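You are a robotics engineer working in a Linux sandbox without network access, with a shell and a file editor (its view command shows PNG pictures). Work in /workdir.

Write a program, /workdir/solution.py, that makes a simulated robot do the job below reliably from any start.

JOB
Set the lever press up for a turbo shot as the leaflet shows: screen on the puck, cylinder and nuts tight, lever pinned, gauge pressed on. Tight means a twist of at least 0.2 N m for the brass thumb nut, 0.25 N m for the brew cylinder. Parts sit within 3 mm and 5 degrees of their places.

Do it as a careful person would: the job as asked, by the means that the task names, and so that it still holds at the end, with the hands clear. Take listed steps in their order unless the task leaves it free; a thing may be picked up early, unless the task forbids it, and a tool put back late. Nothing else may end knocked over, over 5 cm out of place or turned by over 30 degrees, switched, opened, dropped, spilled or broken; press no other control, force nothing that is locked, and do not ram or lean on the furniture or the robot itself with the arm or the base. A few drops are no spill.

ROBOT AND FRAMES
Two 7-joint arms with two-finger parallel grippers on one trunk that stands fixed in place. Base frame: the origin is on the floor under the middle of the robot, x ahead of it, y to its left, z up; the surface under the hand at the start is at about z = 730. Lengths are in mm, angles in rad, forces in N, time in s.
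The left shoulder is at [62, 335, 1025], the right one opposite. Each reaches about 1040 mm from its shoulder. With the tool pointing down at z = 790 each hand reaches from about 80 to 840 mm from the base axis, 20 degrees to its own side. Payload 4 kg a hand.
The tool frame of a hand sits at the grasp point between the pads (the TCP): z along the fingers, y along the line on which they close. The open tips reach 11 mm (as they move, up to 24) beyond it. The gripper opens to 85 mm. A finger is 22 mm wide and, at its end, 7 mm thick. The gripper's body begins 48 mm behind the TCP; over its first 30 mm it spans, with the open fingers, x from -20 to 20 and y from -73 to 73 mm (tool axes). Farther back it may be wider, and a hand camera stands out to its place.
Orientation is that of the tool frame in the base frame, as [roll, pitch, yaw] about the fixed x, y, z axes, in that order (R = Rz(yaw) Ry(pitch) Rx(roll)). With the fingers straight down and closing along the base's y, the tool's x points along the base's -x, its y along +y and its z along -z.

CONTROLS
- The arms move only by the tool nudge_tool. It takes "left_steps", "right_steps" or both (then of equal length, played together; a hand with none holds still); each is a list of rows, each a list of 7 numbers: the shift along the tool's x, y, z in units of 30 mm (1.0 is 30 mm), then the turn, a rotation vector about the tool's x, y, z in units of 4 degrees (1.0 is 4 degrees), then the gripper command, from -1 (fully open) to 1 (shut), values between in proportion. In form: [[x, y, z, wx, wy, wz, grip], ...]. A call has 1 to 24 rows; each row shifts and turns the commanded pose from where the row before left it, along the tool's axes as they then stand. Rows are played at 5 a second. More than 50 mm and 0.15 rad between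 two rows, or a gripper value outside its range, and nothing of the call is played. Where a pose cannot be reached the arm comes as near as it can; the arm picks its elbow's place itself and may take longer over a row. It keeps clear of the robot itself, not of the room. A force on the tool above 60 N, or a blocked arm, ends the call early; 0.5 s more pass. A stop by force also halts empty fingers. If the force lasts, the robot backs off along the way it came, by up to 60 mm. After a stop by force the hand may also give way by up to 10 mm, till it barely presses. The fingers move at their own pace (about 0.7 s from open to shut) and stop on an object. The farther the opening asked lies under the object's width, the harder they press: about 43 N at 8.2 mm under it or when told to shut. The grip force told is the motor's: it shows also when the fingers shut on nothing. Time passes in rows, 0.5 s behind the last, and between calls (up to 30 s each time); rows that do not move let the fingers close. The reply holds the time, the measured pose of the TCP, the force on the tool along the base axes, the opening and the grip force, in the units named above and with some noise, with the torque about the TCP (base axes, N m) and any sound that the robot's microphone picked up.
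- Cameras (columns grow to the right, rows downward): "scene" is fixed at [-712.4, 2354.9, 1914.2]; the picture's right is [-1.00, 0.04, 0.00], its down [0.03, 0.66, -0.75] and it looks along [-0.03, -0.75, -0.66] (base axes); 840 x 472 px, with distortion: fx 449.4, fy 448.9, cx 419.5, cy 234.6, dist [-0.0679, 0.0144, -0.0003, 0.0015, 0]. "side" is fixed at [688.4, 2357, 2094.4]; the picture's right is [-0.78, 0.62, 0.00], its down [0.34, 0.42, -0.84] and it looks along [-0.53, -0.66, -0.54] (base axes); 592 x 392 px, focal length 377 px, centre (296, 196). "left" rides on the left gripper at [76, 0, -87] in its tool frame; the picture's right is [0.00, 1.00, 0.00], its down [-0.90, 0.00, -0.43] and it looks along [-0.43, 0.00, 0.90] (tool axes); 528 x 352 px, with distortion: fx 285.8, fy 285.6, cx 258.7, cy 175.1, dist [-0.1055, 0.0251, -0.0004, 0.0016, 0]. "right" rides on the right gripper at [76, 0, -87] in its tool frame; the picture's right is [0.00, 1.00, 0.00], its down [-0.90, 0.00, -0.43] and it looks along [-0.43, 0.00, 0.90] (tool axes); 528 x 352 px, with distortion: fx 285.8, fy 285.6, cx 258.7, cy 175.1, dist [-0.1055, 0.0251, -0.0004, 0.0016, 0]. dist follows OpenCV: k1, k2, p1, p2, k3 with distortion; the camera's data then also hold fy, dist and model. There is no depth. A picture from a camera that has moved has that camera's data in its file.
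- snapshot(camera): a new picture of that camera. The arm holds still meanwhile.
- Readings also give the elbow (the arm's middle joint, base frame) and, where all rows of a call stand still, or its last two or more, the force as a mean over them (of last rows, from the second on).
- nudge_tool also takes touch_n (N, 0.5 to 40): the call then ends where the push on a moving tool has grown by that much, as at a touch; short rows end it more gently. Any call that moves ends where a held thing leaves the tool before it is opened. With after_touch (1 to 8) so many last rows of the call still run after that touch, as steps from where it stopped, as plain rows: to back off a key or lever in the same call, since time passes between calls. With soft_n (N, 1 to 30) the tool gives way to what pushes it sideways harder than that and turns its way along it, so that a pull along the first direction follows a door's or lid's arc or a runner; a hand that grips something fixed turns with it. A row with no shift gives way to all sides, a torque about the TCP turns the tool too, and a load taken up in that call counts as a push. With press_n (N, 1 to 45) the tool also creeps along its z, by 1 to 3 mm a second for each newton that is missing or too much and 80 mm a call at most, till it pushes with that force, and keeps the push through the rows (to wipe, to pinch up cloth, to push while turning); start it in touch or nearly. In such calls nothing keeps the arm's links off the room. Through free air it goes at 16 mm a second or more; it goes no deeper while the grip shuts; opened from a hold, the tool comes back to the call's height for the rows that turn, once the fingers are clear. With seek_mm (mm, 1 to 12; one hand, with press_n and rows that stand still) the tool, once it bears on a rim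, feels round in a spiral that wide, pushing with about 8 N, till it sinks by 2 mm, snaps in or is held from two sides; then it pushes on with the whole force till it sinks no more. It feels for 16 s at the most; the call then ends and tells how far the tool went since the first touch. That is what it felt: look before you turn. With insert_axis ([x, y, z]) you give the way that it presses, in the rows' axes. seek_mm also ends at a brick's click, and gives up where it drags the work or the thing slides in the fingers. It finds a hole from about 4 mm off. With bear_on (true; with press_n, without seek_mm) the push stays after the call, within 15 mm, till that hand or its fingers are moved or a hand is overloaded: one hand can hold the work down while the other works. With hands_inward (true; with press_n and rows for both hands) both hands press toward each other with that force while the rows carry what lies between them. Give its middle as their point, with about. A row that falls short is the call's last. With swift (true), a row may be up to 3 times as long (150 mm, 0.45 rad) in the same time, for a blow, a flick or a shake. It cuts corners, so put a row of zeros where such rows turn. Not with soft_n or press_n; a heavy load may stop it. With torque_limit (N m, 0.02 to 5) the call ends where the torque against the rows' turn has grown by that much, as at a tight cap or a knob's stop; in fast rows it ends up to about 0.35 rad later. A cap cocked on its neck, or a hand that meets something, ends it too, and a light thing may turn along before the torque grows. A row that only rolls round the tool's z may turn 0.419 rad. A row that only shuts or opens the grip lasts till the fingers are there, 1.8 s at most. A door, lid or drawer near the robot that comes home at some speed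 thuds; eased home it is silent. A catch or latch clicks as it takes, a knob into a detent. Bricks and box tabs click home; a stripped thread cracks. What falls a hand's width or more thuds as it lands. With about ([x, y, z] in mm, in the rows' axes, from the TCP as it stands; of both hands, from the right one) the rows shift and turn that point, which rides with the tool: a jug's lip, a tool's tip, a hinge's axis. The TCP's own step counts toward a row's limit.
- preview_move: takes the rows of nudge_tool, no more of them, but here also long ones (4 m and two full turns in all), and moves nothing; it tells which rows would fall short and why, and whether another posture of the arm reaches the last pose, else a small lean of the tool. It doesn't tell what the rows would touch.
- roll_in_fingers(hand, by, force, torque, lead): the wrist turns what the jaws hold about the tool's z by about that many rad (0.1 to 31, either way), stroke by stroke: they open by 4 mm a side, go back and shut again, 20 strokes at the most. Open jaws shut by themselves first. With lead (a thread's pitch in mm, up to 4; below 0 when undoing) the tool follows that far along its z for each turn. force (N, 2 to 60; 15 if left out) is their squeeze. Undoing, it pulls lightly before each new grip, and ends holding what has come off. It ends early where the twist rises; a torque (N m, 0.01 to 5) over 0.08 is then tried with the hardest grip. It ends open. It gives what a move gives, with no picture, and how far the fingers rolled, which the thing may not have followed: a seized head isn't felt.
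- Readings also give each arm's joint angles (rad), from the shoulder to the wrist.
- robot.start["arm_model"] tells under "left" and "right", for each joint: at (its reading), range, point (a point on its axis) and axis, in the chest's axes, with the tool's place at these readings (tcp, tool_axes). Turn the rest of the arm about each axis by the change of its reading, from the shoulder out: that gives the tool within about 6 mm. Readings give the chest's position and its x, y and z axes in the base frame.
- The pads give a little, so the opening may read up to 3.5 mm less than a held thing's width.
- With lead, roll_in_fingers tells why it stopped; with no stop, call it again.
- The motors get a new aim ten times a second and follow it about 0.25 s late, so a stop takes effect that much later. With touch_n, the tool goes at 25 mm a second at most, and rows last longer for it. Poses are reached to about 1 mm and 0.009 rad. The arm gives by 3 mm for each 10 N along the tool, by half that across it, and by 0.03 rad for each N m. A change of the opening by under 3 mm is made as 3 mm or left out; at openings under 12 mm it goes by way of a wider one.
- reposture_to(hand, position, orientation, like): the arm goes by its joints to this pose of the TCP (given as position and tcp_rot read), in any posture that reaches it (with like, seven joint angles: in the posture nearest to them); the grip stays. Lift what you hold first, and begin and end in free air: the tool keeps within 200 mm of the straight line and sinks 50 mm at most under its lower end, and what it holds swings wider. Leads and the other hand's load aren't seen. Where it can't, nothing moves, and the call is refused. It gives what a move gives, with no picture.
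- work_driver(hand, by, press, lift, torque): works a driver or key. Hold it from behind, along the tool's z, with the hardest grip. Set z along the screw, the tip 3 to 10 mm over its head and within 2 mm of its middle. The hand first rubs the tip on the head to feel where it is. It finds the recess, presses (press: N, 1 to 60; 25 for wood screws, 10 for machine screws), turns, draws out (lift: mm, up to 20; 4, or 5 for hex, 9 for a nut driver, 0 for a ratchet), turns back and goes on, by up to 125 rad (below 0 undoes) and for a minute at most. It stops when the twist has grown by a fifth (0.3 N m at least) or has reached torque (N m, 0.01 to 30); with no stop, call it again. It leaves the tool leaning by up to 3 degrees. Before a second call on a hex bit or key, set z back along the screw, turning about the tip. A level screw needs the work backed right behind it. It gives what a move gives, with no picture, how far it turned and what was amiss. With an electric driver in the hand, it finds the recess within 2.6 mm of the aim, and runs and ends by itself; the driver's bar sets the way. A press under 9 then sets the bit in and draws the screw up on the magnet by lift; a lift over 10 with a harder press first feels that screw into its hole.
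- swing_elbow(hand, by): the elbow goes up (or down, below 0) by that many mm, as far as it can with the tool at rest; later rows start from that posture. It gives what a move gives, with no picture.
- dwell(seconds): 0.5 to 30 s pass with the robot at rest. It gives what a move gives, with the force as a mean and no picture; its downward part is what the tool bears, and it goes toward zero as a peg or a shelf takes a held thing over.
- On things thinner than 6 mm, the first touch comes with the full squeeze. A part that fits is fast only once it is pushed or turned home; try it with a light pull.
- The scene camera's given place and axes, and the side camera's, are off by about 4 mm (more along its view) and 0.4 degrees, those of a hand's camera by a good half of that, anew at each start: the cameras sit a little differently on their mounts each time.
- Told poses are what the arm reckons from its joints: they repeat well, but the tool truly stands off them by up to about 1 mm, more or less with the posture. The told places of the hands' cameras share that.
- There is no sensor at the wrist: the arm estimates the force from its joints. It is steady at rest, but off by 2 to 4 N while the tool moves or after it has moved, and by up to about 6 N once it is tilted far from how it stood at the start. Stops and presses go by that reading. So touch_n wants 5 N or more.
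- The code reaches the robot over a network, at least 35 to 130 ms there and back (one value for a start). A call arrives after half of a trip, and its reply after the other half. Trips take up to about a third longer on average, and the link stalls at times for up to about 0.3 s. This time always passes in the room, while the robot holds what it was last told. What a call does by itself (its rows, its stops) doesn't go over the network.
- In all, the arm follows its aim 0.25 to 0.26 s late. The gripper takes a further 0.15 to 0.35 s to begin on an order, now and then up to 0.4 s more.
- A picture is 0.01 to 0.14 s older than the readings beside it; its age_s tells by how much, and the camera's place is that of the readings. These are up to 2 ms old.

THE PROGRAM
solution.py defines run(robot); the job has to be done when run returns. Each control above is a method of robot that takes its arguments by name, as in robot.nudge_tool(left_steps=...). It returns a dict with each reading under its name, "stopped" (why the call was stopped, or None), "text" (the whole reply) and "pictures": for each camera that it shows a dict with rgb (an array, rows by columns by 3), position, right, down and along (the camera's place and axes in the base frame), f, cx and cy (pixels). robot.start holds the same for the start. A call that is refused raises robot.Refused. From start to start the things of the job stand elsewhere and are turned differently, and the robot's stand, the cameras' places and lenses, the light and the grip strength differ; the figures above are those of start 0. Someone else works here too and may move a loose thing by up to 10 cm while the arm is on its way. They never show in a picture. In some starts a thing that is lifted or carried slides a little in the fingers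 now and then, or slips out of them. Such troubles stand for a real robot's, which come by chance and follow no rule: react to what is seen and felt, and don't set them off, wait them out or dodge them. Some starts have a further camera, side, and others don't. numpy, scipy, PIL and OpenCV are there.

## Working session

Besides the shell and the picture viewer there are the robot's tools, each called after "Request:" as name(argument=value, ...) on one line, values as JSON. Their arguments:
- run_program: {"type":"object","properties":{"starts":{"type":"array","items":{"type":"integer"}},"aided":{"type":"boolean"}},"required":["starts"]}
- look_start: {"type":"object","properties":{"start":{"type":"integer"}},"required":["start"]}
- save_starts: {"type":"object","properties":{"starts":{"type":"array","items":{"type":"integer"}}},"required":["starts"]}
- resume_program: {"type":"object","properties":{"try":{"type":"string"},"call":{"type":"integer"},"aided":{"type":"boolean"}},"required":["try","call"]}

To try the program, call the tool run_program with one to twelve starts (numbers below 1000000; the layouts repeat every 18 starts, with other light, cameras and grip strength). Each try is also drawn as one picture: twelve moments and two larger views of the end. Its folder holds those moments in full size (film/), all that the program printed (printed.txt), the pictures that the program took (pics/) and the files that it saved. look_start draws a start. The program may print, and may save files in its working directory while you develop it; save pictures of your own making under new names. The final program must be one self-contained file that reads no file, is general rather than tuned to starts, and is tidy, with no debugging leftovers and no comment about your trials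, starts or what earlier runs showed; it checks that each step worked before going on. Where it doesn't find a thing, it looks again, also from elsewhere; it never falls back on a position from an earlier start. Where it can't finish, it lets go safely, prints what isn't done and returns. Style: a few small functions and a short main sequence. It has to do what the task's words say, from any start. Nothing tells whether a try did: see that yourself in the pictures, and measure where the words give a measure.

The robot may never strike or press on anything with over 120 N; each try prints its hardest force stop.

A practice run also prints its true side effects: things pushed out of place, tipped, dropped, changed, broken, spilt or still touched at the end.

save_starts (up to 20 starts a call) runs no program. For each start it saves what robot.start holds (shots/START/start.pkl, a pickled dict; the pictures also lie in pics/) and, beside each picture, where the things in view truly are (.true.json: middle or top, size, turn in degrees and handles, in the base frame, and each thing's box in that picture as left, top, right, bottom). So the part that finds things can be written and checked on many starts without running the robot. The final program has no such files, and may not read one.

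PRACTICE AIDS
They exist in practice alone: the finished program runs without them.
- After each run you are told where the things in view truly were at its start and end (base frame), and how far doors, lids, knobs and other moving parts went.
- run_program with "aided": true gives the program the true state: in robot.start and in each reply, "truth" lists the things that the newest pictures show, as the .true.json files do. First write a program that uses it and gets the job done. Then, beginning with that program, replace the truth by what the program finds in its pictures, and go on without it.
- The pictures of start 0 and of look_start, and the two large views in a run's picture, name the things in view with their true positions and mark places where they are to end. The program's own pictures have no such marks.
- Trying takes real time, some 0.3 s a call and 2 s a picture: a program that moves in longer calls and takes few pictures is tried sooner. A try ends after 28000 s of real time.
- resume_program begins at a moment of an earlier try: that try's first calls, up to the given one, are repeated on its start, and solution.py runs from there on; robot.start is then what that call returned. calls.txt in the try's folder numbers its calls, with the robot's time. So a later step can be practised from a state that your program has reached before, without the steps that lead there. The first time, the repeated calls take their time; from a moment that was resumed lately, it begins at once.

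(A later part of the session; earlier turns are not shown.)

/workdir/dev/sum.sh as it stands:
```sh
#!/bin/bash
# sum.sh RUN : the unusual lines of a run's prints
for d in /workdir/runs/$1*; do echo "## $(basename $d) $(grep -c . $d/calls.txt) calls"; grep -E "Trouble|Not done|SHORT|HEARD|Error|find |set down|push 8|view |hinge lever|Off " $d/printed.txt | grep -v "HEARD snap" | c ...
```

Request:
run_program(starts=[36,39,40,41,42,43,44], aided=true)

```text
start 36: the program ran to its end; ended at 1080 s after 504 calls; force stops 0; side effects: none; picture: runs/035_start36/film.png
truly, at the start (base frame, mm): press base middle [319.0, 152.0, 822.0], turned 176.0 degrees; slim scale middle [290.0, 287.0, 747.0], turned -90.0 degrees; shot glass middle [235.0, 443.0, 771.0], turned 159.0 degrees; walnut pillar middle [491.0, 476.0, 795.0], turned -90.0 degrees; walnut pillar middle [491.0, 414.0, 795.0], turned -90.0 degrees; red press bridge middle [401.0, 381.0, 805.0], turned -90.0 degrees; press portafilter middle [358.0, -57.0, 762.0], turned 70.0 degrees; tamped basket middle [266.0, -167.0, 752.0], turned -90.0 degrees; small puck screen middle [265.0, -259.0, 753.0], turned -90.0 degrees; press piston middle [502.0, -292.0, 783.0], turned 133.0 degrees; press lever middle [548.0, -64.0, 748.0], turned 119.0 degrees; brass thumb nut middle [518.0, 367.0, 747.0], turned 72.0 degrees; brass thumb nut middle [525.0, 158.0, 747.0], turned -66.0 degrees; brew cylinder middle [366.0, -170.0, 768.0], turned -90.0 degrees; pressure gauge middle [505.0, -211.0, 751.0], turned -115.0 degrees; press leaflet middle [709.0, 332.0, 863.0], turned -84.0 degrees
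truly, at the end (base frame, mm): press base middle [319.0, 153.0, 822.0], turned 175.0 degrees; slim scale middle [320.0, 156.0, 771.0], turned 175.0 degrees; shot glass middle [319.0, 144.0, 810.0], turned 125.0 degrees; walnut pillar middle [218.0, 153.0, 819.0], turned -156.0 degrees; walnut pillar middle [418.0, 136.0, 819.0], turned -170.0 degrees; red press bridge middle [318.0, 145.0, 931.0], turned 175.0 degrees; press portafilter middle [324.0, 199.0, 886.0], turned 174.0 degrees; tamped basket middle [318.0, 145.0, 898.0], turned -68.0 degrees; press piston middle [318.0, 145.0, 956.0], turned -172.0 degrees; press lever middle [274.0, 150.0, 979.0], turned 174.0 degrees; hinge pin middle [373.0, 144.0, 981.0], turned 174.0 degrees; brass thumb nut middle [219.0, 153.0, 893.0], turned 5.0 degrees; brass thumb nut middle [418.0, 136.0, 893.0], turned -104.0 degrees; brew cylinder middle [318.0, 145.0, 929.0], turned -75.0 degrees; red towel middle [345.0, 700.0, 749.0], its own corners [[366.0, 722.0, 731.0], [409.0, 600.0, 732.0], [368.0, 593.0, 731.0], [245.0, 760.0, 731.0]], 32% lying open; cream tray middle [610.0, 720.0, 745.0], turned 0.0 degrees
 4.78 lean 45 cpu 0.0
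435  940 plan pin left cost 1.23 lean 0 cpu 0.0
439  950 examine pin m=0.48 d=1.5/2.6 e=(-0.3 -0.6 -0.5) t0/0
443  957 took w=15.5
445  965 plan lever right cost 4.78 lean 45 cpu 0.0
450  977 examine lever m=0.59 d=1.1/3.5 e=(0.3 -1.2 -1.0) y-0.2 t12/11
454  985 took w=22.3
456  990 load m=0.43 d= [-0.5 -0.  -0. ] [-0.1 -0.  -0.2] e=(1.6 -0.1 -0.1) y+0.3 t0/0
456  990 press True m=0.50 d= [1.6 0.8 0. ] -0.7 bridge e=(2.2 0.3 -0.4) y-0.7 t0/0 cpu 0.4
458  996 advance left=-0.2 xyz [-0.1 -0.8 -0.2] F [ 2.  1. -1.]
460 1000 view True el 50
461 1000 press True m=0.56 d= [-1.7 -0.1  0. ] 0.9 bridge e=(0.5 0.3 -0.4) y+0.1 t0/0 cpu 0.7
461 1000 hinge off [-1.   1.1 -0.6] [ 0.3 -0.1 -1.1] m=0.38 e=(1.0 0.4 0.2) y+0.1 t0/0
463 1002 press True m=0.55 d= [-0.3 -0.   0. ] 0.0 bridge e=(0.2 0.2 -0.4) y+0.2 t0/0 cpu 0.7
463 1002 hinge off [ 0.3  0.8 -0.7] [ 0.3 -0.3 -1.1] m=0.37 e=(0.3 -0.2 0.4) y+0.1 t0/0
465 1004 press True m=0.56 d= [-0.  -0.1  0. ] 0.0 bridge e=(0.2 0.1 -0.4) y+0.2 t0/0 cpu 0.7
465 1004 hinge off [0.  0.7 0.7] [-0.1  0.2 -1.1] m=0.37 e=(0.5 -0.2 -0.1) y+0.1 t0/0
467 1006 press True m=0.54 d= [0.  0.1 0. ] -0.0 bridge e=(0.2 0.2 -0.4) y+0.2 t0/0 cpu 0.7
467 1006 hinge off [0.1 0.7 0.7] [-0.1  0.2 -1.1] m=0.36 e=(0.5 -0.2 -0.1) y+0.1 t0/0
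470 1011 load m=0.40 d= [ 0.   0.2 -0.1] [-0.  -0.2 -0.1] e=(-0.0 0.4 -0.5) t0/0
472 1017 advance left=-1.5 xyz [ 0.3 -1.6 -0.7] F [ 1.  1. -2.]
479 1028 press True m=0.43 d= [ 0.2 -0.2  0. ] -0.8 base e=(0.3 1.4 -0.5) y-0.7 t0/0 cpu 0.6
479 1028 misfit lever 1.4mm 0.3deg m=0.47 [-0.3  0.   1.3] seat e=(0.7 0.3 -1.6) y+0.3 t2/2
479 1028 ===== 18 install gauge pics 82 cpu 90
481 1036 plan gauge right cost 0.31 lean 0 cpu 0.1
485 1045 examine gauge m=0.66 d=0.3/2.0 e=(-0.5 0.1 -0.2) y+1.0 t0/0
489 1052 took w=39.1
491 1057 load m=0.49 d= [ 0.3 -0.  -0. ] [0.  0.2 2. ] e=(0.9 -0.4 0.2) y-0.5 t0/0
491 1057 press True m=0.50 d= [ 0.2 -0.2  0. ] 0.4 piston e=(0.7 -0.3 0.0) t0/0 cpu 0.7
493 1063 advance left=-0.9 xyz [ 0.4 -0.1 -0.9] F [2. 4. 2.]
494 1064 push 12 {} moved [-0.1  0.  -0.2]
495 1065 push 17 {} moved [-0.1  0.3 -0.1]
496 1066 push 22 {} moved [ 0.1  0.2 -0.1]
497 1068 push 28 {} moved [ 0.4  0.2 -0.7]
498 1069    HEARD snap
498 1069 push 35 {} moved [-0.2  0.  -2.8]
502 1073 press True m=0.51 d= [ 0.3 -0.4  0. ] 0.1 base e=(0.8 -0.2 -0.5) y-0.2 t0/0 cpu 0.7
502 1073 misfit gauge 2.1mm 0.3deg m=0.63 [-0.1  0.7 -1.9] seat e=(1.0 -0.7 1.5) y-1.2 t0/0
502 1073 ===== 19 recover pics 86 cpu 93

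start 39: the program ran to its end; ended at 1142 s after 501 calls; force stops 0; side effects: none; picture: runs/035_start39/film.png
truly, at the start (base frame, mm): press base middle [462.0, -79.0, 822.0], turned -91.0 degrees; slim scale middle [303.0, 53.0, 747.0], turned -15.0 degrees; shot glass middle [328.0, 241.0, 771.0], turned 13.0 degrees; walnut pillar middle [569.0, 295.0, 795.0], turned -91.0 degrees; walnut pillar middle [569.0, 233.0, 795.0], turned -91.0 degrees; red press bridge middle [440.0, 212.0, 801.0], turned 83.0 degrees; press portafilter middle [386.0, -253.0, 762.0], turned -91.0 degrees; tamped basket middle [342.0, -348.0, 752.0], turned -91.0 degrees; press piston middle [467.0, -451.0, 783.0], turned 105.0 degrees; press lever middle [641.0, -312.0, 742.0], turned -76.0 degrees; hinge pin middle [336.0, -74.0, 748.0], turned -52.0 degrees; brass thumb nut middle [541.0, 145.0, 747.0], turned 44.0 degrees; brass thumb nut middle [572.0, 67.0, 747.0], turned 118.0 degrees; brew cylinder middle [464.0, -353.0, 768.0], turned -99.0 degrees; pressure gauge middle [528.0, -490.0, 751.0], turned -4.0 degrees; press parts board middle [450.0, -79.0, 746.0], turned -91.0 degrees
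truly, at the end (base frame, mm): press base middle [462.0, -79.0, 822.0], turned -91.0 degrees; slim scale middle [458.0, -79.0, 771.0], turned -92.0 degrees; shot glass middle [470.0, -78.0, 810.0], turned -18.0 degrees; walnut pillar middle [468.0, -178.0, 819.0], turned -136.0 degrees; walnut pillar middle [472.0, 22.0, 819.0], turned -76.0 degrees; red press bridge middle [470.0, -78.0, 931.0], turned -91.0 degrees; press portafilter middle [416.0, -76.0, 886.0], turned -92.0 degrees; press piston middle [469.0, -78.0, 956.0], turned 149.0 degrees; press lever middle [469.0, -123.0, 979.0], turned -91.0 degrees; hinge pin middle [466.0, -24.0, 981.0], turned -90.0 degrees; brass thumb nut middle [468.0, -179.0, 893.0], turned -3.0 degrees; brass thumb nut middle [471.0, 21.0, 893.0], turned 118.0 degrees; brew cylinder middle [470.0, -78.0, 929.0], turned -64.0 degrees; pressure gauge middle [469.0, -78.0, 1002.0], turned -91.0 degrees; red towel middle [395.0, 500.0, 749.0], its own corners [[416.0, 523.0, 731.0], [459.0, 400.0, 732.0], [418.0, 393.0, 731.0], [295.0, 560.0, 731.0]], 32% lying open; cream tray middle [660.0, 520.0, 745.0], turned 0.0 degrees
1  974 set down lever [ 488. -259.  751.]
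421  974 plan lever right cost 2.74 lean 30 cpu 1.2
421  974 plan pin left cost 2.58 lean 30 cpu 0.1
425  980 examine pin m=0.48 d=0.4/4.0 e=(0.7 -0.5 -0.2) t0/0
429  988 took w=15.6
430  993 plan lever right cost 2.74 lean 30 cpu 0.0
Trouble: the lever lies differently than it seemed.
437 1008 load m=0.38 d= [-0.3  0.1 -0.2] [0.  0.2 0. ] e=(-1.0 0.5 -0.3) t0/1
439 1012 advance left=0.3 xyz [-0.2  0.6  0.3] F [4. 0. 0.]
442 1019 set down pin [412. 102. 748.]
442 1019 hinge lever right [100.  -0.  17.] 0.9 pin cost 0.3 lean 30 room 56 cpu 2.2
442 1019 plan lever right cost 2.73 lean 30 cpu 0.0
442 1019 plan pin left cost 2.58 lean 30 cpu 0.1
446 1028 examine pin m=0.47 d=1.1/0.3 e=(0.4 -0.2 -0.2) t0/0
450 1035 took w=15.6
451 1040 plan lever right cost 2.73 lean 30 cpu 0.0
455 1046 examine lever m=0.58 d=1.1/0.1 e=(-1.6 0.1 -0.2) y+0.3 t0/180
459 1053 took w=22.4
461 1059 load m=0.43 d= [-0.1 -0.  -0.1] [-0.   0.2  0.3] e=(-0.4 1.6 0.1) y-0.3 t0/180
461 1059 press True m=0.54 d= [0.6 0.1 0. ] -1.0 bridge e=(-0.3 0.2 -0.4) y-1.0 t0/0 cpu 0.5
463 1065 advance left=0.6 xyz [-0.2 -0.3  0.6] F [-3. -1. -2.]
465 1072 view True el 50
466 1072 press True m=0.51 d= [-0.7 -0.3  0. ] 0.9 bridge e=(-1.0 -0.0 -0.4) y-0.1 t0/0 cpu 0.6
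466 1072 hinge off [0.5 1.3 0.1] [ 0.3  0.1 -1.2] m=0.52 e=(-0.5 0.5 0.5) y-0.2 t0/179
468 1077 load m=0.42 d= [0.1 0.4 0.1] [-0.  -0.   0.3] e=(0.1 -0.2 -0.7) t30/30
470 1083 advance left=-0.4 xyz [ 0.4 -0.2 -0. ] F [-4.  2.  1.]
477 1098 press True m=0.50 d= [ 0.6 -0.1  0. ] -0.2 base e=(-1.0 1.0 -0.5) y-0.2 t0/0 cpu 0.6
477 1098 misfit lever 2.3mm 2.2deg m=0.53 [ 0.  -1.3  1.8] seat e=(-0.4 0.9 -1.6) y-0.2 t2/178
477 1098 ===== 18 install gauge pics 86 cpu 106
478 1103 plan gauge right cost 0.37 lean 0 cpu 0.1
482 1108 examine gauge m=0.74 d=1.6/2.0 e=(0.5 0.8 1.3) y-0.0 t0/0
486 1116 took w=40.0
488 1121 load m=0.62 d= [ 0.3 -0.   0.1] [-0.   0.3  0. ] e=(0.5 -0.1 0.9) y-0.2 t0/0
488 1121 press True m=0.57 d= [-0.8  0.2  0. ] 0.2 piston e=(-0.2 -0.0 0.0) t0/0 cpu 0.7
490 1127 advance left=0.5 xyz [ 0.5 -0.2  0.5] F [-2. -0.  1.]
491 1128 push 12 {} moved [ 0.1  0.1 -0.2]
492 1129 push 17 {} moved [ 0.3  0.3 -0.1]
493 1130    HEARD snap
493 1130 push 22 {} moved [-0.3 -0.1 -1.2]
497 1134 press True m=0.59 d= [0.9 0.3 0. ] 0.2 base e=(-0.9 1.4 -0.5) y+0.1 t0/0 cpu 0.7
497 1134 misfit gauge 0.3mm 1.3deg m=0.61 [0.2 0.  0.1] seat e=(0.6 0.3 1.5) y+0.1 t0/0
497 1134 ===== 19 recover pics 90 cpu 109

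start 40: the program ran to its end; ended at 1060 s after 485 calls; force stops 0; side effects: none; picture: runs/035_start40/film.png
truly, at the start (base frame, mm): press base middle [409.0, 3.0, 822.0], turned -90.0 degrees; slim scale middle [267.0, 175.0, 747.0], turned -64.0 degrees; shot glass middle [263.0, 377.0, 771.0], turned 82.0 degrees; walnut pillar middle [512.0, 378.0, 795.0], turned -90.0 degrees; walnut pillar middle [512.0, 316.0, 795.0], turned -90.0 degrees; red press bridge middle [393.0, 320.0, 803.0], turned 97.0 degrees; press portafilter middle [334.0, -172.0, 762.0], turned -90.0 degrees; tamped basket middle [291.0, -267.0, 752.0], turned -90.0 degrees; small puck screen middle [291.0, -359.0, 753.0], turned -90.0 degrees; press piston middle [456.0, -441.0, 777.0], turned 179.0 degrees; press lever middle [551.0, -213.0, 753.0], turned -68.0 degrees; hinge pin middle [550.0, -84.0, 748.0], turned -88.0 degrees; brass thumb nut middle [527.0, 432.0, 743.0], turned 85.0 degrees; brass thumb nut middle [555.0, -30.0, 747.0], turned 79.0 degrees; brew cylinder middle [391.0, -269.0, 768.0], turned -90.0 degrees; pressure gauge middle [506.0, -369.0, 751.0], turned -90.0 degrees
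truly, at the end (base frame, mm): press base middle [409.0, 3.0, 822.0], turned -90.0 degrees; slim scale middle [404.0, 3.0, 771.0], turned -90.0 degrees; shot glass middle [417.0, 3.0, 810.0], turned 21.0 degrees; walnut pillar middle [416.0, -97.0, 819.0], turned -136.0 degrees; walnut pillar middle [418.0, 103.0, 819.0], turned -90.0 degrees; red press bridge middle [417.0, 2.0, 931.0], turned -90.0 degrees; press portafilter middle [363.0, 1.0, 886.0], turned -90.0 degrees; tamped basket middle [417.0, 1.0, 898.0], turned -89.0 degrees; press piston middle [417.0, 1.0, 956.0], turned -90.0 degrees; press lever middle [416.0, -43.0, 979.0], turned -90.0 degrees; hinge pin middle [412.0, 56.0, 981.0], turned -90.0 degrees; brass thumb nut middle [416.0, -97.0, 893.0], turned -55.0 degrees; brass thumb nut middle [417.0, 103.0, 893.0], turned 97.0 degrees; brew cylinder middle [417.0, 2.0, 929.0], turned -68.0 degrees; pressure gauge middle [417.0, 1.0, 1002.0], turned -91.0 degrees; red towel middle [345.0, 600.0, 749.0], its own corners [[366.0, 622.0, 731.0], [409.0, 500.0, 732.0], [368.0, 493.0, 731.0], [245.0, 660.0, 731.0]], 32% lying open
d= [-3.2 -0.2  5. ] [-0.1 -0.2  0.2] e=(-1.6 3.2 -5.4) t0/1
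414  910 advance left=-4.0 xyz [ 0.2  0.1 -4. ] F [ 2.  1. -1.]
418  920 set down pin [ 437. -178.  748.]
418  920 plan pin left cost 2.70 lean 30 cpu 4.2
423  930 examine pin m=0.48 d=3.6/0.3 e=(0.1 -0.1 -0.2) t0/5
427  937 took w=15.7
429  947 plan lever right cost 1.65 lean 30 cpu 0.0
433  954 examine lever m=0.62 d=1.2/4.3 e=(-0.1 0.9 1.3) y+0.1 t18/19
437  962 took w=22.3
439  967 load m=0.43 d= [0.  0.  0.1] [0.1 0.1 0.1] e=(0.7 0.6 0.2) y-0.1 t0/0
439  967 press True m=0.60 d= [-0.9 -0.5  0. ] -0.3 bridge e=(-0.5 -0.8 -0.4) y-0.5 t0/0 cpu 0.5
441  973 advance left=0.2 xyz [-0.1 -0.1  0.2] F [ 0. -2. -2.]
444  980 view True el 50
445  980 press True m=0.47 d= [-0.5  1.   0. ] 0.1 bridge e=(-0.9 0.2 -0.4) y-0.4 t0/0 cpu 0.6
445  980 hinge off [ 1.2  0.5 -1. ] [ 0.  -0.1 -0.4] m=0.50 e=(-0.4 1.1 -0.8) y+0.2 t0/0
447  982 press True m=0.47 d= [-0.1 -0.   0. ] 0.0 bridge e=(-1.1 0.2 -0.4) y-0.4 t0/0 cpu 0.6
447  982 hinge off [ 0.2  0.8 -0.2] [ 0.1  0.  -0.4] m=0.49 e=(-0.0 1.1 -0.3) y+0.3 t0/0
450  991 load m=0.41 d= [ 0.4 -0.1  0.3] [ 0.  -0.1 -0.1] e=(0.9 -0.2 -1.2) t30/34
452  996 advance left=-0.9 xyz [ 0.9 -0.5 -0.6] F [2. 3. 1.]
459 1008 press True m=0.53 d= [ 0.7 -1.2  0. ] -0.2 base e=(-0.8 -1.9 -0.5) y-0.5 t0/0 cpu 0.6
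459 1008 misfit lever 1.9mm 4.9deg m=0.54 [-0.4  1.8  0.2] seat e=(0.3 0.1 -1.6) y+0.5 t2/2
460 1012 view True el 70
461 1012 press True m=0.56 d= [ 0.1 -0.4  0. ] 0.1 base e=(-0.7 -2.3 -0.5) y-0.4 t0/0 cpu 1.2
461 1012 Off 2 0 lever 1.7mm 3.3deg m=0.59 [-0.3  1.2  1.2] seat e=(0.5 -0.3 -1.6) y+0.6 t2/2
461 1012 ===== 18 install gauge pics 80 cpu 116
463 1021 plan gauge right cost 0.13 lean 0 cpu 0.1
467 1027 examine gauge m=0.72 d=1.2/2.0 e=(1.1 -0.5 1.5) y-0.0 t0/0
471 1035 took w=39.2
473 1040 load m=0.61 d= [-0.  -0.1 -0.1] [0.  0.2 0. ] e=(0.5 -0.5 1.1) y-0.1 t0/0
473 1040 press True m=0.54 d= [-0.2  0.2  0. ] -0.0 piston e=(-0.4 -0.2 0.0) t0/0 cpu 0.6
475 1045 advance left=0.9 xyz [ 0.3 -0.1  0.9] F [0. 0. 0.]
476 1046 push 12 {} moved [ 0.1  0.2 -0.2]
477 1048 push 17 {} moved [ 0.1  0.1 -0.1]
478 1049 push 22 {} moved [-0.1  0.4  0. ]
479 1050 push 28 {} moved [ 0.3  0.3 -0.1]
480 1051    HEARD snap
480 1051 push 35 {} moved [ 0.2 -0.4 -3.7]
484 1055 press True m=0.55 d= [0.3 0.7 0. ] 0.2 base e=(-0.6 -1.4 -0.5) y-0.3 t0/0 cpu 0.7
484 1055 misfit gauge 0.9mm 1.1deg m=0.71 [ 0.8 -0.5 -0.1] seat e=(-0.1 0.5 1.5) y+0.7 t0/0
484 1055 ===== 19 recover pics 84 cpu 119

start 41: the program ran to its end; ended at 1187 s after 560 calls; force stops 0; side effects: lp gauge is still touched; lp lever is still touched; picture: runs/035_start41/film.png
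truly, at the start (base frame, mm): press base middle [504.0, -52.0, 822.0], turned -89.0 degrees; slim scale middle [404.0, 131.0, 747.0], turned -89.0 degrees; shot glass middle [366.0, 330.0, 771.0], turned -131.0 degrees; walnut pillar middle [601.0, 324.0, 795.0], turned -89.0 degrees; walnut pillar middle [602.0, 262.0, 795.0], turned -89.0 degrees; red press bridge middle [513.0, 228.0, 805.0], turned -89.0 degrees; press portafilter middle [432.0, -229.0, 762.0], turned -89.0 degrees; tamped basket middle [391.0, -324.0, 752.0], turned -89.0 degrees; small puck screen middle [392.0, -416.0, 753.0], turned -89.0 degrees; press piston middle [523.0, -458.0, 783.0], turned -131.0 degrees; press lever middle [617.0, -265.0, 759.0], turned -89.0 degrees; hinge pin middle [355.0, -72.0, 748.0], turned 148.0 degrees; brass thumb nut middle [654.0, 322.0, 744.0], turned 159.0 degrees; brass thumb nut middle [617.0, 94.0, 747.0], turned -101.0 degrees; brew cylinder middle [542.0, -334.0, 768.0], turned -46.0 degrees; pressure gauge middle [656.0, -447.0, 751.0], turned 52.0 degrees
truly, at the end (base frame, mm): press base middle [504.0, -52.0, 822.0], turned -89.0 degrees; slim scale middle [499.0, -53.0, 771.0], turned -89.0 degrees; shot glass middle [512.0, -50.0, 810.0], turned -176.0 degrees; walnut pillar middle [513.0, -152.0, 819.0], turned -132.0 degrees; walnut pillar middle [511.0, 47.0, 819.0], turned -75.0 degrees; red press bridge middle [512.0, -52.0, 931.0], turned -89.0 degrees; press portafilter middle [458.0, -52.0, 886.0], turned -91.0 degrees; tamped basket middle [512.0, -53.0, 898.0], turned -45.0 degrees; press piston middle [512.0, -53.0, 956.0], turned -83.0 degrees; press lever middle [510.0, -98.0, 979.0], turned -90.0 degrees; hinge pin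 middle [505.0, 1.0, 981.0], turned -90.0 degrees; brass thumb nut middle [513.0, -152.0, 893.0], turned 162.0 degrees; brass thumb nut middle [511.0, 48.0, 893.0], turned -145.0 degrees; brew cylinder middle [512.0, -53.0, 929.0], turned -9.0 degrees; pressure gauge middle [511.0, -53.0, 1004.0], turned -88.0 degrees; press parts board middle [492.0, -52.0, 746.0], turned -89.0 degrees
1 xyz [-0.1  0.3 -0.1] F [ 1. -0.  1.]
492 1051 push 12 {} moved [-0.1  0.4 -0.2]
493 1052 push 17 {} moved [0. 0. 0.]
494 1054 push 22 {} moved [ 0.1  0.1 -0.1]
495 1055 push 28 {} moved [ 0.1  0.3 -0.1]
496 1056 push 35 {} moved [ 0.4  0.  -4.4]
497 1057 push 43 {} moved [ 0.1 -0.2 -8.2]
Trouble: the gauge does not snap on.
501 1070 load m=0.56 d= [  0.1   0.  -12.7] [0.2 0.9 6. ] e=(-0.6 -0.5 0.4) y+0.1 t1/1
503 1074 advance left=5.7 xyz [ 0.3 -0.1  5.7] F [ 2. -0.  0.]
508 1085 set down gauge [370.  35. 751.]
508 1085 plan gauge right cost 0.05 lean 0 cpu 0.1
512 1092 examine gauge m=0.67 d=1.0/0.0 e=(-0.0 -0.6 0.0) y+1.8 t0/0
516 1100 took w=39.1
518 1104 load m=0.57 d= [-0.1  0.  -0.3] [ 0.   0.1 -0. ] e=(-0.4 -0.2 -0.3) y+1.1 t0/0
518 1104 press True m=0.51 d= [-0.5 -0.1  0. ] 0.2 piston e=(-1.0 -0.9 0.0) t0/0 cpu 0.7
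520 1110 advance left=-0.7 xyz [ 0.3  0.6 -0.7] F [3. 1. 0.]
521 1111 push 12 {} moved [-0.1 -0.1 -0.3]
522 1112 push 17 {} moved [ 0.   0.2 -0.1]
523 1113 push 22 {} moved [ 0.4  0.1 -0.1]
524 1114 push 28 {} moved [ 0.3  0.3 -0.4]
525 1115 push 35 {} moved [ 0.2  0.4 -2.9]
526 1116 push 43 {} moved [ 0.2  0.3 -8.3]
Trouble: the gauge does not snap on.
530 1125 load m=0.54 d= [ -0.4   0.  -12.1] [ 0.  -1.1  0. ] e=(-0.5 -0.1 0.7) y+0.4 t1/2
532 1129 advance left=5.7 xyz [0.5 0.5 5.7] F [-0. -1.  2.]
537 1144 set down gauge [370.  35. 751.]
537 1144 plan gauge right cost 0.05 lean 0 cpu 0.1
544 1161 examine gauge m=0.68 d=0.2/2.0 e=(-0.9 -0.4 0.0) y+1.8 t0/0
548 1168 took w=39.1
550 1172 load m=0.58 d= [ 0.   0.  -0.3] [0. 0. 2.] e=(-0.5 -0.3 -0.2) y-0.2 t0/1
550 1172 press True m=0.48 d= [-0.7  0.3  0. ] 0.1 piston e=(-1.7 -0.6 0.0) t0/0 cpu 0.6
552 1177 advance left=-0.8 xyz [ 0.8  0.3 -0.8] F [ 1. -3. -0.]
553 1178 push 12 {} moved [-0.1  0.2 -0.3]
554 1180 push 17 {} moved [ 0.3  0.2 -0.1]
555 1181 push 22 {} moved [ 0.   0.  -0.1]
556 1182 push 28 {} moved [ 0.1  0.2 -0.5]
557 1183 push 35 {} moved [ 0.3  0.3 -3.5]
558 1184 push 43 {} moved [ 0.5  0.4 -7.9]
Trouble: the gauge does not snap on.
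Trouble: the right hand finds no free way.
Trouble: the right hand finds no free way.
Trouble: the right hand finds no free way.
Not done: gauge
560 1186 ===== 19 recover pics 93 cpu 189
Trouble: the right hand finds no free way.
Trouble: the right hand finds no free way.
Trouble: the right hand finds no free way.
Trouble: the right hand finds no free way.
Trouble: the right hand finds no free way.
Trouble: the right hand finds no free way.

start 42: the program ran to its end; ended at 560 s after 136 calls; force stops 0; side effects: none; picture: runs/035_start42/film.png
truly, at the start (base frame, mm): press base middle [442.0, -2.0, 822.0], turned -88.0 degrees; slim scale middle [302.0, 142.0, 747.0], turned 175.0 degrees; shot glass middle [312.0, 374.0, 771.0], turned 129.0 degrees; walnut pillar middle [530.0, 377.0, 795.0], turned -88.0 degrees; walnut pillar middle [532.0, 315.0, 795.0], turned -88.0 degrees; red press bridge middle [444.0, 278.0, 805.0], turned -88.0 degrees; press portafilter middle [375.0, -180.0, 762.0], turned -88.0 degrees; tamped basket middle [326.0, -286.0, 752.0], turned -124.0 degrees; small puck screen middle [340.0, -368.0, 753.0], turned -88.0 degrees; press piston middle [481.0, -362.0, 783.0], turned 153.0 degrees; press lever middle [561.0, -211.0, 759.0], turned -88.0 degrees; hinge pin middle [602.0, 63.0, 738.0], turned 23.0 degrees; brass thumb nut middle [593.0, 219.0, 742.0], turned 10.0 degrees; brass thumb nut middle [555.0, 161.0, 747.0], turned -144.0 degrees; brew cylinder middle [467.0, -258.0, 768.0], turned -87.0 degrees; pressure gauge middle [585.0, -397.0, 751.0], turned -123.0 degrees
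truly, at the end (base frame, mm): press base middle [442.0, -2.0, 822.0], turned -88.0 degrees; slim scale middle [438.0, -2.0, 771.0], turned -89.0 degrees; shot glass middle [311.0, 335.0, 766.0], turned -166.0 degrees; walnut pillar middle [530.0, 377.0, 795.0], turned -88.0 degrees; walnut pillar middle [532.0, 315.0, 795.0], turned -88.0 degrees; red press bridge middle [444.0, 278.0, 805.0], turned -88.0 degrees; press portafilter middle [375.0, -180.0, 762.0], turned -88.0 degrees; tamped basket middle [326.0, -286.0, 752.0], turned -124.0 degrees; small puck screen middle [340.0, -368.0, 753.0], turned -88.0 degrees; press piston middle [481.0, -362.0, 783.0], turned 153.0 degrees; press lever middle [561.0, -211.0, 759.0], turned -88.0 degrees; brass thumb nut middle [555.0, 161.0, 747.0], turned -144.0 degrees; brew cylinder middle [467.0, -258.0, 768.0], turned -87.0 degrees; pressure gauge middle [585.0, -397.0, 751.0], turned -123.0 degrees; red towel middle [395.0, 600.0, 749.0], its own corners [[416.0, 623.0, 731.0], [459.0, 500.0, 732.0], [418.0, 493.0, 731.0], [295.0, 660.0, 731.0]], 32% lying open; cream tray middle [660.0, 620.0, 745.0], turned 0.0 degrees
8  148 took w=47.7
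 59  150    STOP in row 5 (left hand): the held thing left the tool; the commanded pose is now the measured one
Trouble: the glass slipped out of the fingers.
 68  163 find 3s missing [] [('glass', 301, 327, 767, 90)]
 72  174 examine glass m=0.38 d=3.3/0.2 e=(-8.0 -7.1 0.2) t90/95
Trouble: the fingers missed the glass.
105  224 find 39s missing [] 
105  224 plan glass right cost 3.87 lean 15 cpu 39.7
106  263    SHORT ["right hand out of reach, approached as far as the arm can: row 23 (row 23: the arm would meet the robot's body; short by 31.0 mm and 0.07 rad)"]
110  309    SHORT ["right hand out of reach, approached as far as the arm can: row 23 (row 23: the arm would meet the robot's body; short by 34.0 mm and 0.087 rad)"]
Trouble: the right hand did not arrive (None).
111  310    SHORT ['right hand out of reach, approached as far as the arm can: row 1 (row 1: the arm would meet the other arm; short by 12.0 mm and 0.035 rad)']
115  324 plan glass right cost 3.87 lean 15 cpu 0.4
116  356    SHORT ["right hand out of reach, approached as far as the arm can: row 23 (row 23: the arm would meet the robot's body; short by 31.0 mm and 0.07 rad)"]
120  400    SHORT ["right hand out of reach, approached as far as the arm can: row 23 (row 23: the arm would meet the robot's body; short by 34.0 mm and 0.087 rad)"]
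Trouble: the right hand did not arrive (None).
123  416 plan glass right cost 3.87 lean 15 cpu 0.4
124  447    SHORT ["right hand out of reach, approached as far as the arm can: row 23 (row 23: the arm would meet the robot's body; short by 34.0 mm and 0.087 rad)"]
125  449    SHORT ['right hand out of reach, approached as far as the arm can: row 1 (row 1: the arm would meet the other arm; short by 7.0 mm and 0.017 rad)']
Trouble: the right hand did not arrive (None).
128  461 plan glass right cost 3.87 lean 15 cpu 0.4
129  495    SHORT ["right hand out of reach, approached as far as the arm can: row 23 (row 23: the arm would meet the robot's body; short by 31.0 mm and 0.07 rad)"]
133  544    SHORT ["right hand out of reach, approached as far as the arm can: row 23 (row 23: the arm would meet the robot's body; short by 32.0 mm and 0.087 rad)"]
Trouble: the right hand did not arrive (None).
Not done: glass, left pillar, right pillar, bridge, left nut, left nut tight, right nut, right nut tight, room for the handle, portafilter, basket, screen, cylinder, cylinder tight, piston, lever and pin, gauge
133  544 ===== 3 recover pics 35 cpu 258

start 43: the program ran to its end; ended at 1032 s after 447 calls; force stops 0; side effects: none; picture: runs/035_start43/film.png
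truly, at the start (base frame, mm): press base middle [509.0, 7.0, 822.0], turned -91.0 degrees; slim scale middle [654.0, 24.0, 747.0], turned -172.0 degrees; shot glass middle [354.0, 241.0, 771.0], turned 2.0 degrees; walnut pillar middle [617.0, 380.0, 795.0], turned -91.0 degrees; walnut pillar middle [616.0, 318.0, 795.0], turned -91.0 degrees; red press bridge middle [506.0, 321.0, 803.0], turned 75.0 degrees; press portafilter middle [432.0, -167.0, 762.0], turned -91.0 degrees; tamped basket middle [370.0, -260.0, 752.0], turned -169.0 degrees; small puck screen middle [386.0, -354.0, 753.0], turned -91.0 degrees; press piston middle [475.0, -491.0, 748.0], turned -167.0 degrees; press lever middle [615.0, -209.0, 759.0], turned -91.0 degrees; hinge pin middle [361.0, 56.0, 748.0], turned 59.0 degrees; brass thumb nut middle [405.0, 364.0, 747.0], turned 67.0 degrees; brass thumb nut middle [549.0, 166.0, 747.0], turned 150.0 degrees; brew cylinder middle [555.0, -263.0, 768.0], turned -179.0 degrees; pressure gauge middle [574.0, -410.0, 751.0], turned 162.0 degrees
truly, at the end (base frame, mm): press base middle [509.0, 7.0, 822.0], turned -91.0 degrees; slim scale middle [506.0, 8.0, 771.0], turned -91.0 degrees; shot glass middle [517.0, 7.0, 810.0], turned -14.0 degrees; walnut pillar middle [514.0, -93.0, 819.0], turned -137.0 degrees; walnut pillar middle [519.0, 106.0, 819.0], turned -77.0 degrees; red press bridge middle [517.0, 6.0, 931.0], turned -92.0 degrees; press portafilter middle [463.0, 8.0, 886.0], turned -92.0 degrees; tamped basket middle [517.0, 6.0, 898.0], turned -138.0 degrees; small puck screen middle [517.0, 6.0, 905.0], turned -48.0 degrees; press piston middle [517.0, 7.0, 956.0], turned -17.0 degrees; press lever middle [515.0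, -39.0, 979.0], turned -92.0 degrees; hinge pin middle [514.0, 61.0, 981.0], turned -92.0 degrees; brass thumb nut middle [515.0, -93.0, 893.0], turned 4.0 degrees; brass thumb nut middle [518.0, 106.0, 893.0], turned 60.0 degrees; brew cylinder middle [517.0, 6.0, 929.0], turned -159.0 degrees; pressure gauge middle [517.0, 7.0, 1002.0], turned -95.0 degrees
 [ 1.  0. -3.]
384  896 press True m=0.52 d= [ 0.5 -0.1  0. ] -0.8 base e=(-1.3 -0.9 -0.5) y-1.2 t0/0 cpu 0.6
384  896 misfit piston 0.3mm 0.7deg m=0.54 [-0.1 -0.2 -0.2] seat e=(0.2 -0.2 0.0) t0/0
384  896 ===== 17 hinge_lever pics 69 cpu 89
385  900 hinge lever right [100.  -0.  17.] 0.9 pin cost 0.3 lean 30 room 56 cpu 2.0
385  900 plan lever right cost 1.57 lean 30 cpu 0.0
385  900 plan pin left cost 2.58 lean 30 cpu 0.1
389  911 examine pin m=0.47 d=2.1/0.4 e=(0.6 -0.5 -0.2) t0/0
393  918 took w=15.6
394  924 plan lever right cost 1.57 lean 30 cpu 0.0
398  932 examine lever m=0.63 d=0.9/0.0 e=(-0.4 0.7 -1.3) y+0.1 t0/0
402  939 took w=22.4
404  944 load m=0.46 d= [-0.  -0.  -0.2] [ 0.1 -0.1  0.4] e=(-0.3 0.5 -1.5) y-0.6 t0/0
404  944 press True m=0.57 d= [-0.5 -0.1  0. ] -0.4 bridge e=(-1.3 -0.2 -0.4) y-0.6 t0/0 cpu 0.5
406  950 advance left=1.0 xyz [-0.1  0.4  1. ] F [ 1.  0. -3.]
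409  959 view True el 50
410  959 press True m=0.51 d= [0.6 0.9 0. ] 1.2 bridge e=(-0.7 0.7 -0.4) y+0.7 t0/0 cpu 0.6
410  959 hinge off [0.3 0.9 1.5] [ 0.  -0.  -1.2] m=0.51 e=(0.1 1.5 0.6) y-0.6 t0/0
412  961 press True m=0.51 d= [-0.1 -0.1  0. ] -0.1 bridge e=(-0.8 0.6 -0.4) y+0.6 t0/0 cpu 0.6
412  961 hinge off [0.2 1.2 0. ] [ 0.  -0.1 -1.3] m=0.51 e=(0.2 1.5 0.9) y-0.6 t0/0
415  970 load m=0.39 d= [0.1 0.  0.1] [0.  0.  0.1] e=(1.6 0.2 0.6) t30/30
417  976 advance left=-1.5 xyz [ 1.5 -0.  -0. ] F [-2.  1.  1.]
424  987 press True m=0.53 d= [-0.2 -1.   0. ] -1.3 base e=(-1.5 -1.0 -0.5) y-1.7 t0/0 cpu 0.6
424  987 misfit lever 1.7mm 3.5deg m=0.54 [ 0.2 -1.2  1.1] seat e=(-0.0 0.7 -1.6) y-0.7 t2/2
424  987 ===== 18 install gauge pics 78 cpu 99
425  992 plan gauge right cost 0.16 lean 0 cpu 0.1
429  997 examine gauge m=0.67 d=1.7/2.0 e=(-0.8 0.3 -0.8) y+2.0 t0/0
433 1005 took w=39.5
435 1010 load m=0.56 d= [-0.2  0.  -0.3] [-0. -0. -0.] e=(-0.5 -0.2 -1.3) y+1.4 t0/0
435 1010 press True m=0.54 d= [-0.   1.1  0. ] 1.1 piston e=(-0.0 0.7 0.0) t0/0 cpu 0.6
437 1016 advance left=-1.6 xyz [ 0.3 -0.5 -1.6] F [-2. -2.  0.]
438 1017 push 12 {} moved [ 0.   0.1 -0.2]
439 1019 push 17 {} moved [ 0.1  0.2 -0.1]
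440 1020 push 22 {} moved [ 0.2  0.2 -0.2]
441 1021 push 28 {} moved [ 0.   0.1 -0.1]
442 1022    HEARD snap
442 1022 push 35 {} moved [ 0.1  0.  -4.2]
446 1026 press True m=0.55 d= [ 0.2 -0.1  0. ] -0.0 base e=(-1.3 -0.2 -0.5) y-0.5 t0/0 cpu 0.7
446 1026 misfit gauge 1.1mm 1.7deg m=0.65 [ 0.6  0.5 -0.8] seat e=(-0.8 -0.5 1.5) y+3.5 t0/0
446 1026 ===== 19 recover pics 82 cpu 101

start 44: the program ran to its end; ended at 1083 s after 469 calls; force stops 0; side effects: none; picture: runs/035_start44/film.png
truly, at the start (base frame, mm): press base middle [411.0, 6.0, 822.0], turned -89.0 degrees; slim scale middle [312.0, 190.0, 747.0], turned -89.0 degrees; shot glass middle [298.0, 332.0, 771.0], turned -111.0 degrees; walnut pillar middle [510.0, 382.0, 795.0], turned -89.0 degrees; walnut pillar middle [511.0, 320.0, 795.0], turned -89.0 degrees; red press bridge middle [421.0, 286.0, 805.0], turned -89.0 degrees; press portafilter middle [339.0, -170.0, 762.0], turned -89.0 degrees; tamped basket middle [296.0, -265.0, 752.0], turned -89.0 degrees; small puck screen middle [297.0, -357.0, 753.0], turned -89.0 degrees; press piston middle [546.0, -396.0, 783.0], turned 171.0 degrees; press lever middle [554.0, -203.0, 751.0], turned -114.0 degrees; brass thumb nut middle [518.0, 261.0, 747.0], turned -129.0 degrees; brass thumb nut middle [541.0, 118.0, 747.0], turned 157.0 degrees; brew cylinder middle [400.0, -283.0, 768.0], turned -14.0 degrees; pressure gauge middle [460.0, -413.0, 751.0], turned 141.0 degrees; press leaflet middle [729.0, 227.0, 863.0], turned -86.0 degrees
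truly, at the end (base frame, mm): press base middle [411.0, 6.0, 822.0], turned -89.0 degrees; slim scale middle [407.0, 6.0, 771.0], turned -89.0 degrees; shot glass middle [419.0, 7.0, 810.0], turned -140.0 degrees; walnut pillar middle [420.0, -94.0, 819.0], turned -135.0 degrees; walnut pillar middle [418.0, 106.0, 819.0], turned -75.0 degrees; red press bridge middle [418.0, 6.0, 931.0], turned -90.0 degrees; press portafilter middle [364.0, 6.0, 886.0], turned -91.0 degrees; small puck screen middle [418.0, 4.0, 905.0], turned -28.0 degrees; press piston middle [418.0, 6.0, 956.0], turned -129.0 degrees; press lever middle [418.0, -39.0, 979.0], turned -90.0 degrees; hinge pin middle [413.0, 60.0, 981.0], turned -89.0 degrees; brass thumb nut middle [420.0, -94.0, 893.0], turned -175.0 degrees; brass thumb nut middle [418.0, 106.0, 893.0], turned 159.0 degrees; brew cylinder middle [418.0, 5.0, 929.0], turned 5.0 degrees; pressure gauge middle [418.0, 6.0, 1002.0], turned -90.0 degrees; red towel middle [345.0, 600.0, 749.0], its own corners [[366.0, 622.0, 731.0], [409.0, 500.0, 732.0], [368.0, 493.0, 731.0], [245.0, 660.0, 731.0]], 32% lying open
6
400  947    HEARD thud
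400  947    STOP in row 10 (left hand): the held thing left the tool; the commanded pose is now the measured one
Trouble: the pin slipped out of the fingers.
408  959 find 2s missing [] [('pin', 327, 200, 748, 0)]
408  959 hinge lever right [100.  -0.  17.] 0.9 pin cost 0.3 lean 30 room 56 cpu 1.4
408  959 plan lever right cost 2.57 lean 30 cpu 0.0
408  959 plan pin left cost 2.76 lean 30 cpu 0.0
412  968 examine pin m=0.49 d=0.9/5.2 e=(1.0 -0.9 -0.2) t0/43
416  975 took w=15.6
417  980 plan lever right cost 2.57 lean 30 cpu 0.0
421  986 examine lever m=0.61 d=1.5/0.0 e=(0.0 0.7 -0.6) y-0.0 t5/6
425  993 took w=22.4
427  998 load m=0.44 d= [ 0.1 -0.2  0. ] [0.1 0.2 0. ] e=(-1.0 1.3 0.2) y-0.4 t0/1
427  998 press True m=0.53 d= [ 0.2 -0.2  0. ] -1.0 bridge e=(-0.5 -0.1 -0.4) y-0.5 t0/0 cpu 0.5
429 1004 advance left=-0.3 xyz [-0.1 -0.2 -0.3] F [-1. -1.  2.]
431 1013 view True el 50
432 1013 press True m=0.45 d= [0.4 0.  0. ] 1.0 bridge e=(-0.1 -0.1 -0.4) y+0.4 t0/0 cpu 0.5
432 1013 hinge off [0.1 0.8 0.7] [ 0.  -0.1 -1. ] m=0.54 e=(-0.7 0.9 -0.3) y-0.6 t0/0
434 1015 press True m=0.44 d= [-0.2 -0.1  0. ] 0.0 bridge e=(-0.3 -0.2 -0.4) y+0.5 t0/0 cpu 0.5
434 1015 hinge off [-0.   1.1  0.5] [ 0.  -0.4 -1.1] m=0.55 e=(-0.6 0.9 0.4) y-0.6 t0/0
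436 1021 load m=0.39 d= [0.3 0.  0.2] [-0. -0.  0.] e=(1.2 -0.5 0.2) t30/14
438 1027 advance left=-1.3 xyz [ 1.3 -0.5 -0.5] F [-5.  1.  2.]
444 1036 press True m=0.53 d= [-0.9 -0.4  0. ] -0.9 base e=(-2.7 -0.6 -0.5) y-1.4 t0/0 cpu 0.6
444 1036 misfit lever 1.6mm 1.2deg m=0.53 [ 0.  -1.4  0.8] seat e=(-0.5 0.4 -1.6) y-0.4 t2/2
444 1036 ===== 18 install gauge pics 82 cpu 118
446 1042 plan gauge right cost 0.19 lean 0 cpu 0.1
450 1047 examine gauge m=0.64 d=2.4/2.0 e=(-1.8 1.1 -0.5) y+1.0 t0/0
454 1055 took w=40.0
457 1062 load m=0.60 d= [ 0.3 -0.1 -0.2] [-0.1 -0.1  0. ] e=(-1.4 -0.2 -1.0) y+0.5 t0/0
457 1062 press True m=0.54 d= [0.2 0.8 0. ] 0.4 piston e=(-1.0 0.2 0.0) t0/0 cpu 0.6
459 1068 advance left=-1.3 xyz [ 0.3 -0.1 -1.3] F [-1. -1.  3.]
460 1069 push 12 {} moved [ 0.   0.1 -0.2]
461 1070 push 17 {} moved [ 0.1  0.  -0.1]
462 1071 push 22 {} moved [ 0.2  0.1 -0.2]
463 1072 push 28 {} moved [ 0.1  0.  -0.5]
464 1074    HEARD snap
464 1074 push 35 {} moved [-0.4 -0.1 -2.2]
468 1078 press True m=0.57 d= [-0.  -0.1  0. ] 0.2 base e=(-2.5 0.1 -0.5) y-0.8 t0/0 cpu 0.7
468 1078 misfit gauge 1.5mm 1.2deg m=0.66 [ 0.5  0.2 -1.4] seat e=(-1.0 0.1 1.5) y+0.2 t0/0
468 1078 ===== 19 recover pics 86 cpu 120
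```

```bash
cd /workdir; N=30 bash dev/sum.sh 035; grep -E "^ *[0-9]+ +[0-9]+ (push|   HEARD|Off)" runs/035_start41/printed.txt | head -40
```

```text
## 035_start36 504 calls
 30   52 find 45s missing [] 
 43  124 push 8 {'seek_mm': 4} moved [ 1.5 -0.7 -1.1]
Trouble: the glass is not where it was.
 59  149 find 1s missing [] [('glass', 284, 374, 771, 0)]
106  259 push 8 {'seek_mm': 4} moved [ -2.    1.  -16.9]
435  940 hinge lever right [105.  -0.  15.] 0.7 pin cost 0.0 lean 0 room 32 cpu 1.3
460 1000 view True el 50
## 035_start39 501 calls
 30   53 find 56s missing [] 
 46  137 push 8 {'seek_mm': 4} moved [-0.7 -0.5  0. ]
103  254 view True el 55
104  254 Off 2 0 pillar 1.5mm 0.3deg m=0.57 [-1.4  0.3 -0.5] seat e=(0.8 -0.7 0.0) t0/0
243  572 push 8 {'seek_mm': 4} moved [-0.2 -0.1 -1. ]
300  731 set down pin [412. 102. 748.]
406  944 hinge lever right [100.  -0.  17.] 0.9 pin cost 0.3 lean 30 room 56 cpu 2.1
421  974 set down lever [ 488. -259.  751.]
Trouble: the lever lies differently than it seemed.
442 1019 set down pin [412. 102. 748.]
442 1019 hinge lever right [100.  -0.  17.] 0.9 pin cost 0.3 lean 30 room 56 cpu 2.2
465 1072 view True el 50
## 035_start40 485 calls
 30   47 find 64s missing [] 
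 43  118 push 8 {'seek_mm': 4} moved [-1.9  0.3 -0.6]
 98  228 view True el 70
 99  228 Off 2 0 pillar 0.6mm 0.1deg m=0.61 [-0.2 -0.1 -0.6] seat e=(0.2 0.5 0.0) t0/0
402  883 hinge lever right [100.  -0.  17.] 0.9 pin cost 0.3 lean 30 room 56 cpu 2.1
418  920 set down pin [ 437. -178.  748.]
444  980 view True el 50
460 1012 view True el 70
461 1012 Off 2 0 lever 1.7mm 3.3deg m=0.59 [-0.3  1.2  1.2] seat e=(0.5 -0.3 -1.6) y+0.6 t2/2
## 035_start41 560 calls
 30   47 find 48s missing [] 
 43  116 push 8 {'seek_mm': 4} moved [-2.4  1.9 -2.7]
 44  123 push 8 {'seek_mm': 4} moved [ 0.1 -2.1 -0.4]
133  296 push 8 {'seek_mm': 4} moved [-1.   1.7 -9.7]
226  512 set down nut [449. 127. 747.]
300  698 set down pin [370.  35. 748.]
437  934 hinge lever right [100.  -0.  17.] 0.9 pin cost 0.3 lean 30 room 56 cpu 2.0
460  988 view True el 50
470 1006 push 8 {'seek_mm': 4} moved [22.1 -1.2 -0.6]
Trouble: the gauge does not snap on.
508 1085 set down gauge [370.  35. 751.]
Trouble: the gauge does not snap on.
537 1144 set down gauge [370.  35. 751.]
Trouble: the right hand finds no free way.
Trouble: the right hand finds no free way.
Not done: gauge
## 035_start42 136 calls
 30   50 find 45s missing [] 
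 43  121 push 8 {'seek_mm': 4} moved [-1.5  0.5 -0.1]
Trouble: the glass slipped out of the fingers.
 68  163 find 3s missing [] [('glass', 301, 327, 767, 90)]
Trouble: the fingers missed the glass.
105  224 find 39s missing [] 
106  263    SHORT ["right hand out of reach, approached as far as the arm can: row 23 (row 23: the arm would meet the robot's body; short by 31.0 mm and 0.07 rad)"]
110  309    SHORT ["right hand out of reach, approached as far as the arm can: row 23 (row 23: the arm would meet the robot's body; short by 34.0 mm and 0.087 rad)"]
Trouble: the right hand did not arrive (None).
111  310    SHORT ['right hand out of reach, approached as far as the arm can: row 1 (row 1: the arm would meet the other arm; short by 12.0 mm and 0.035 rad)']
116  356    SHORT ["right hand out of reach, approached as far as the arm can: row 23 (row 23: the arm would meet the robot's body; short by 31.0 mm and 0.07 rad)"]
120  400    SHORT ["right hand out of reach, approached as far as the arm can: row 23 (row 23: the arm would meet the robot's body; short by 34.0 mm and 0.087 rad)"]
Trouble: the right hand did not arrive (None).
125  449    SHORT ['right hand out of reach, approached as far as the arm can: row 1 (row 1: the arm would meet the other arm; short by 7.0 mm and 0.017 rad)']
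133  544    SHORT ["right hand out of reach, approached as far as the arm can: row 23 (row 23: the arm would meet the robot's body; short by 32.0 mm and 0.087 rad)"]
Not done: glass, left pillar, right pillar, bridge, left nut, left nut tight, right nut, right nut tight, room for the handle, portafilter, basket, screen, cylinder, cyli
## 035_start43 447 calls
 30   51 find 53s missing [] 
 43  122 push 8 {'seek_mm': 4} moved [0.  1.9 0.6]
127  296 push 8 {'seek_mm': 4} moved [-0.5  0.2 -8.9]
278  679 set down pin [379.  99. 748.]
385  900 hinge lever right [100.  -0.  17.] 0.9 pin cost 0.3 lean 30 room 56 cpu 2.0
409  959 view True el 50
## 035_start44 469 calls
 30   51 find 68s missing [] 
 96  219 view True el 70
 97  219 Off 2 0 pillar 0.4mm 0.3deg m=0.60 [-0.1 -0.2  0.3] seat e=(-0.1 -0.0 0.0) t0/0
112  268 push 8 {'seek_mm': 4} moved [  4.8   0.9 -27.1]
293  701 push 8 {'seek_mm': 4} moved [-1.8  1.6 -6.4]
294  718 push 8 {'seek_mm': 4} moved [ 0.   1.5 -1.5]
333  806 view True el 70
334  806 Off 2 0 screen 0.8mm 1.7deg m=0.66 [-0.5 -0.6 -0.2] seat e=(-0.8 0.6 0.0) t0/0
391  929 hinge lever right [100.  -0.  17.] 0.9 pin cost 0.3 lean 30 room 56 cpu 2.2
400  947    HEARD thud
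Trouble: the pin slipped out of the fingers.
408  959 find 2s missing [] [('pin', 327, 200, 748, 0)]
408  959 hinge lever right [100.  -0.  17.] 0.9 pin cost 0.3 lean 30 room 56 cpu 1.4
431 1013 view True el 50
 43  116 push 8 {'seek_mm': 4} moved [-2.4  1.9 -2.7]
 44  123 push 8 {'seek_mm': 4} moved [ 0.1 -2.1 -0.4]
133  296 push 8 {'seek_mm': 4} moved [-1.   1.7 -9.7]
470 1006 push 8 {'seek_mm': 4} moved [22.1 -1.2 -0.6]
492 1051 push 12 {} moved [-0.1  0.4 -0.2]
493 1052 push 17 {} moved [0. 0. 0.]
494 1054 push 22 {} moved [ 0.1  0.1 -0.1]
495 1055 push 28 {} moved [ 0.1  0.3 -0.1]
496 1056 push 35 {} moved [ 0.4  0.  -4.4]
497 1057 push 43 {} moved [ 0.1 -0.2 -8.2]
521 1111 push 12 {} moved [-0.1 -0.1 -0.3]
522 1112 push 17 {} moved [ 0.   0.2 -0.1]
523 1113 push 22 {} moved [ 0.4  0.1 -0.1]
524 1114 push 28 {} moved [ 0.3  0.3 -0.4]
525 1115 push 35 {} moved [ 0.2  0.4 -2.9]
526 1116 push 43 {} moved [ 0.2  0.3 -8.3]
553 1178 push 12 {} moved [-0.1  0.2 -0.3]
554 1180 push 17 {} moved [ 0.3  0.2 -0.1]
555 1181 push 22 {} moved [ 0.   0.  -0.1]
556 1182 push 28 {} moved [ 0.1  0.2 -0.5]
557 1183 push 35 {} moved [ 0.3  0.3 -3.5]
558 1184 push 43 {} moved [ 0.5  0.4 -7.9]
```

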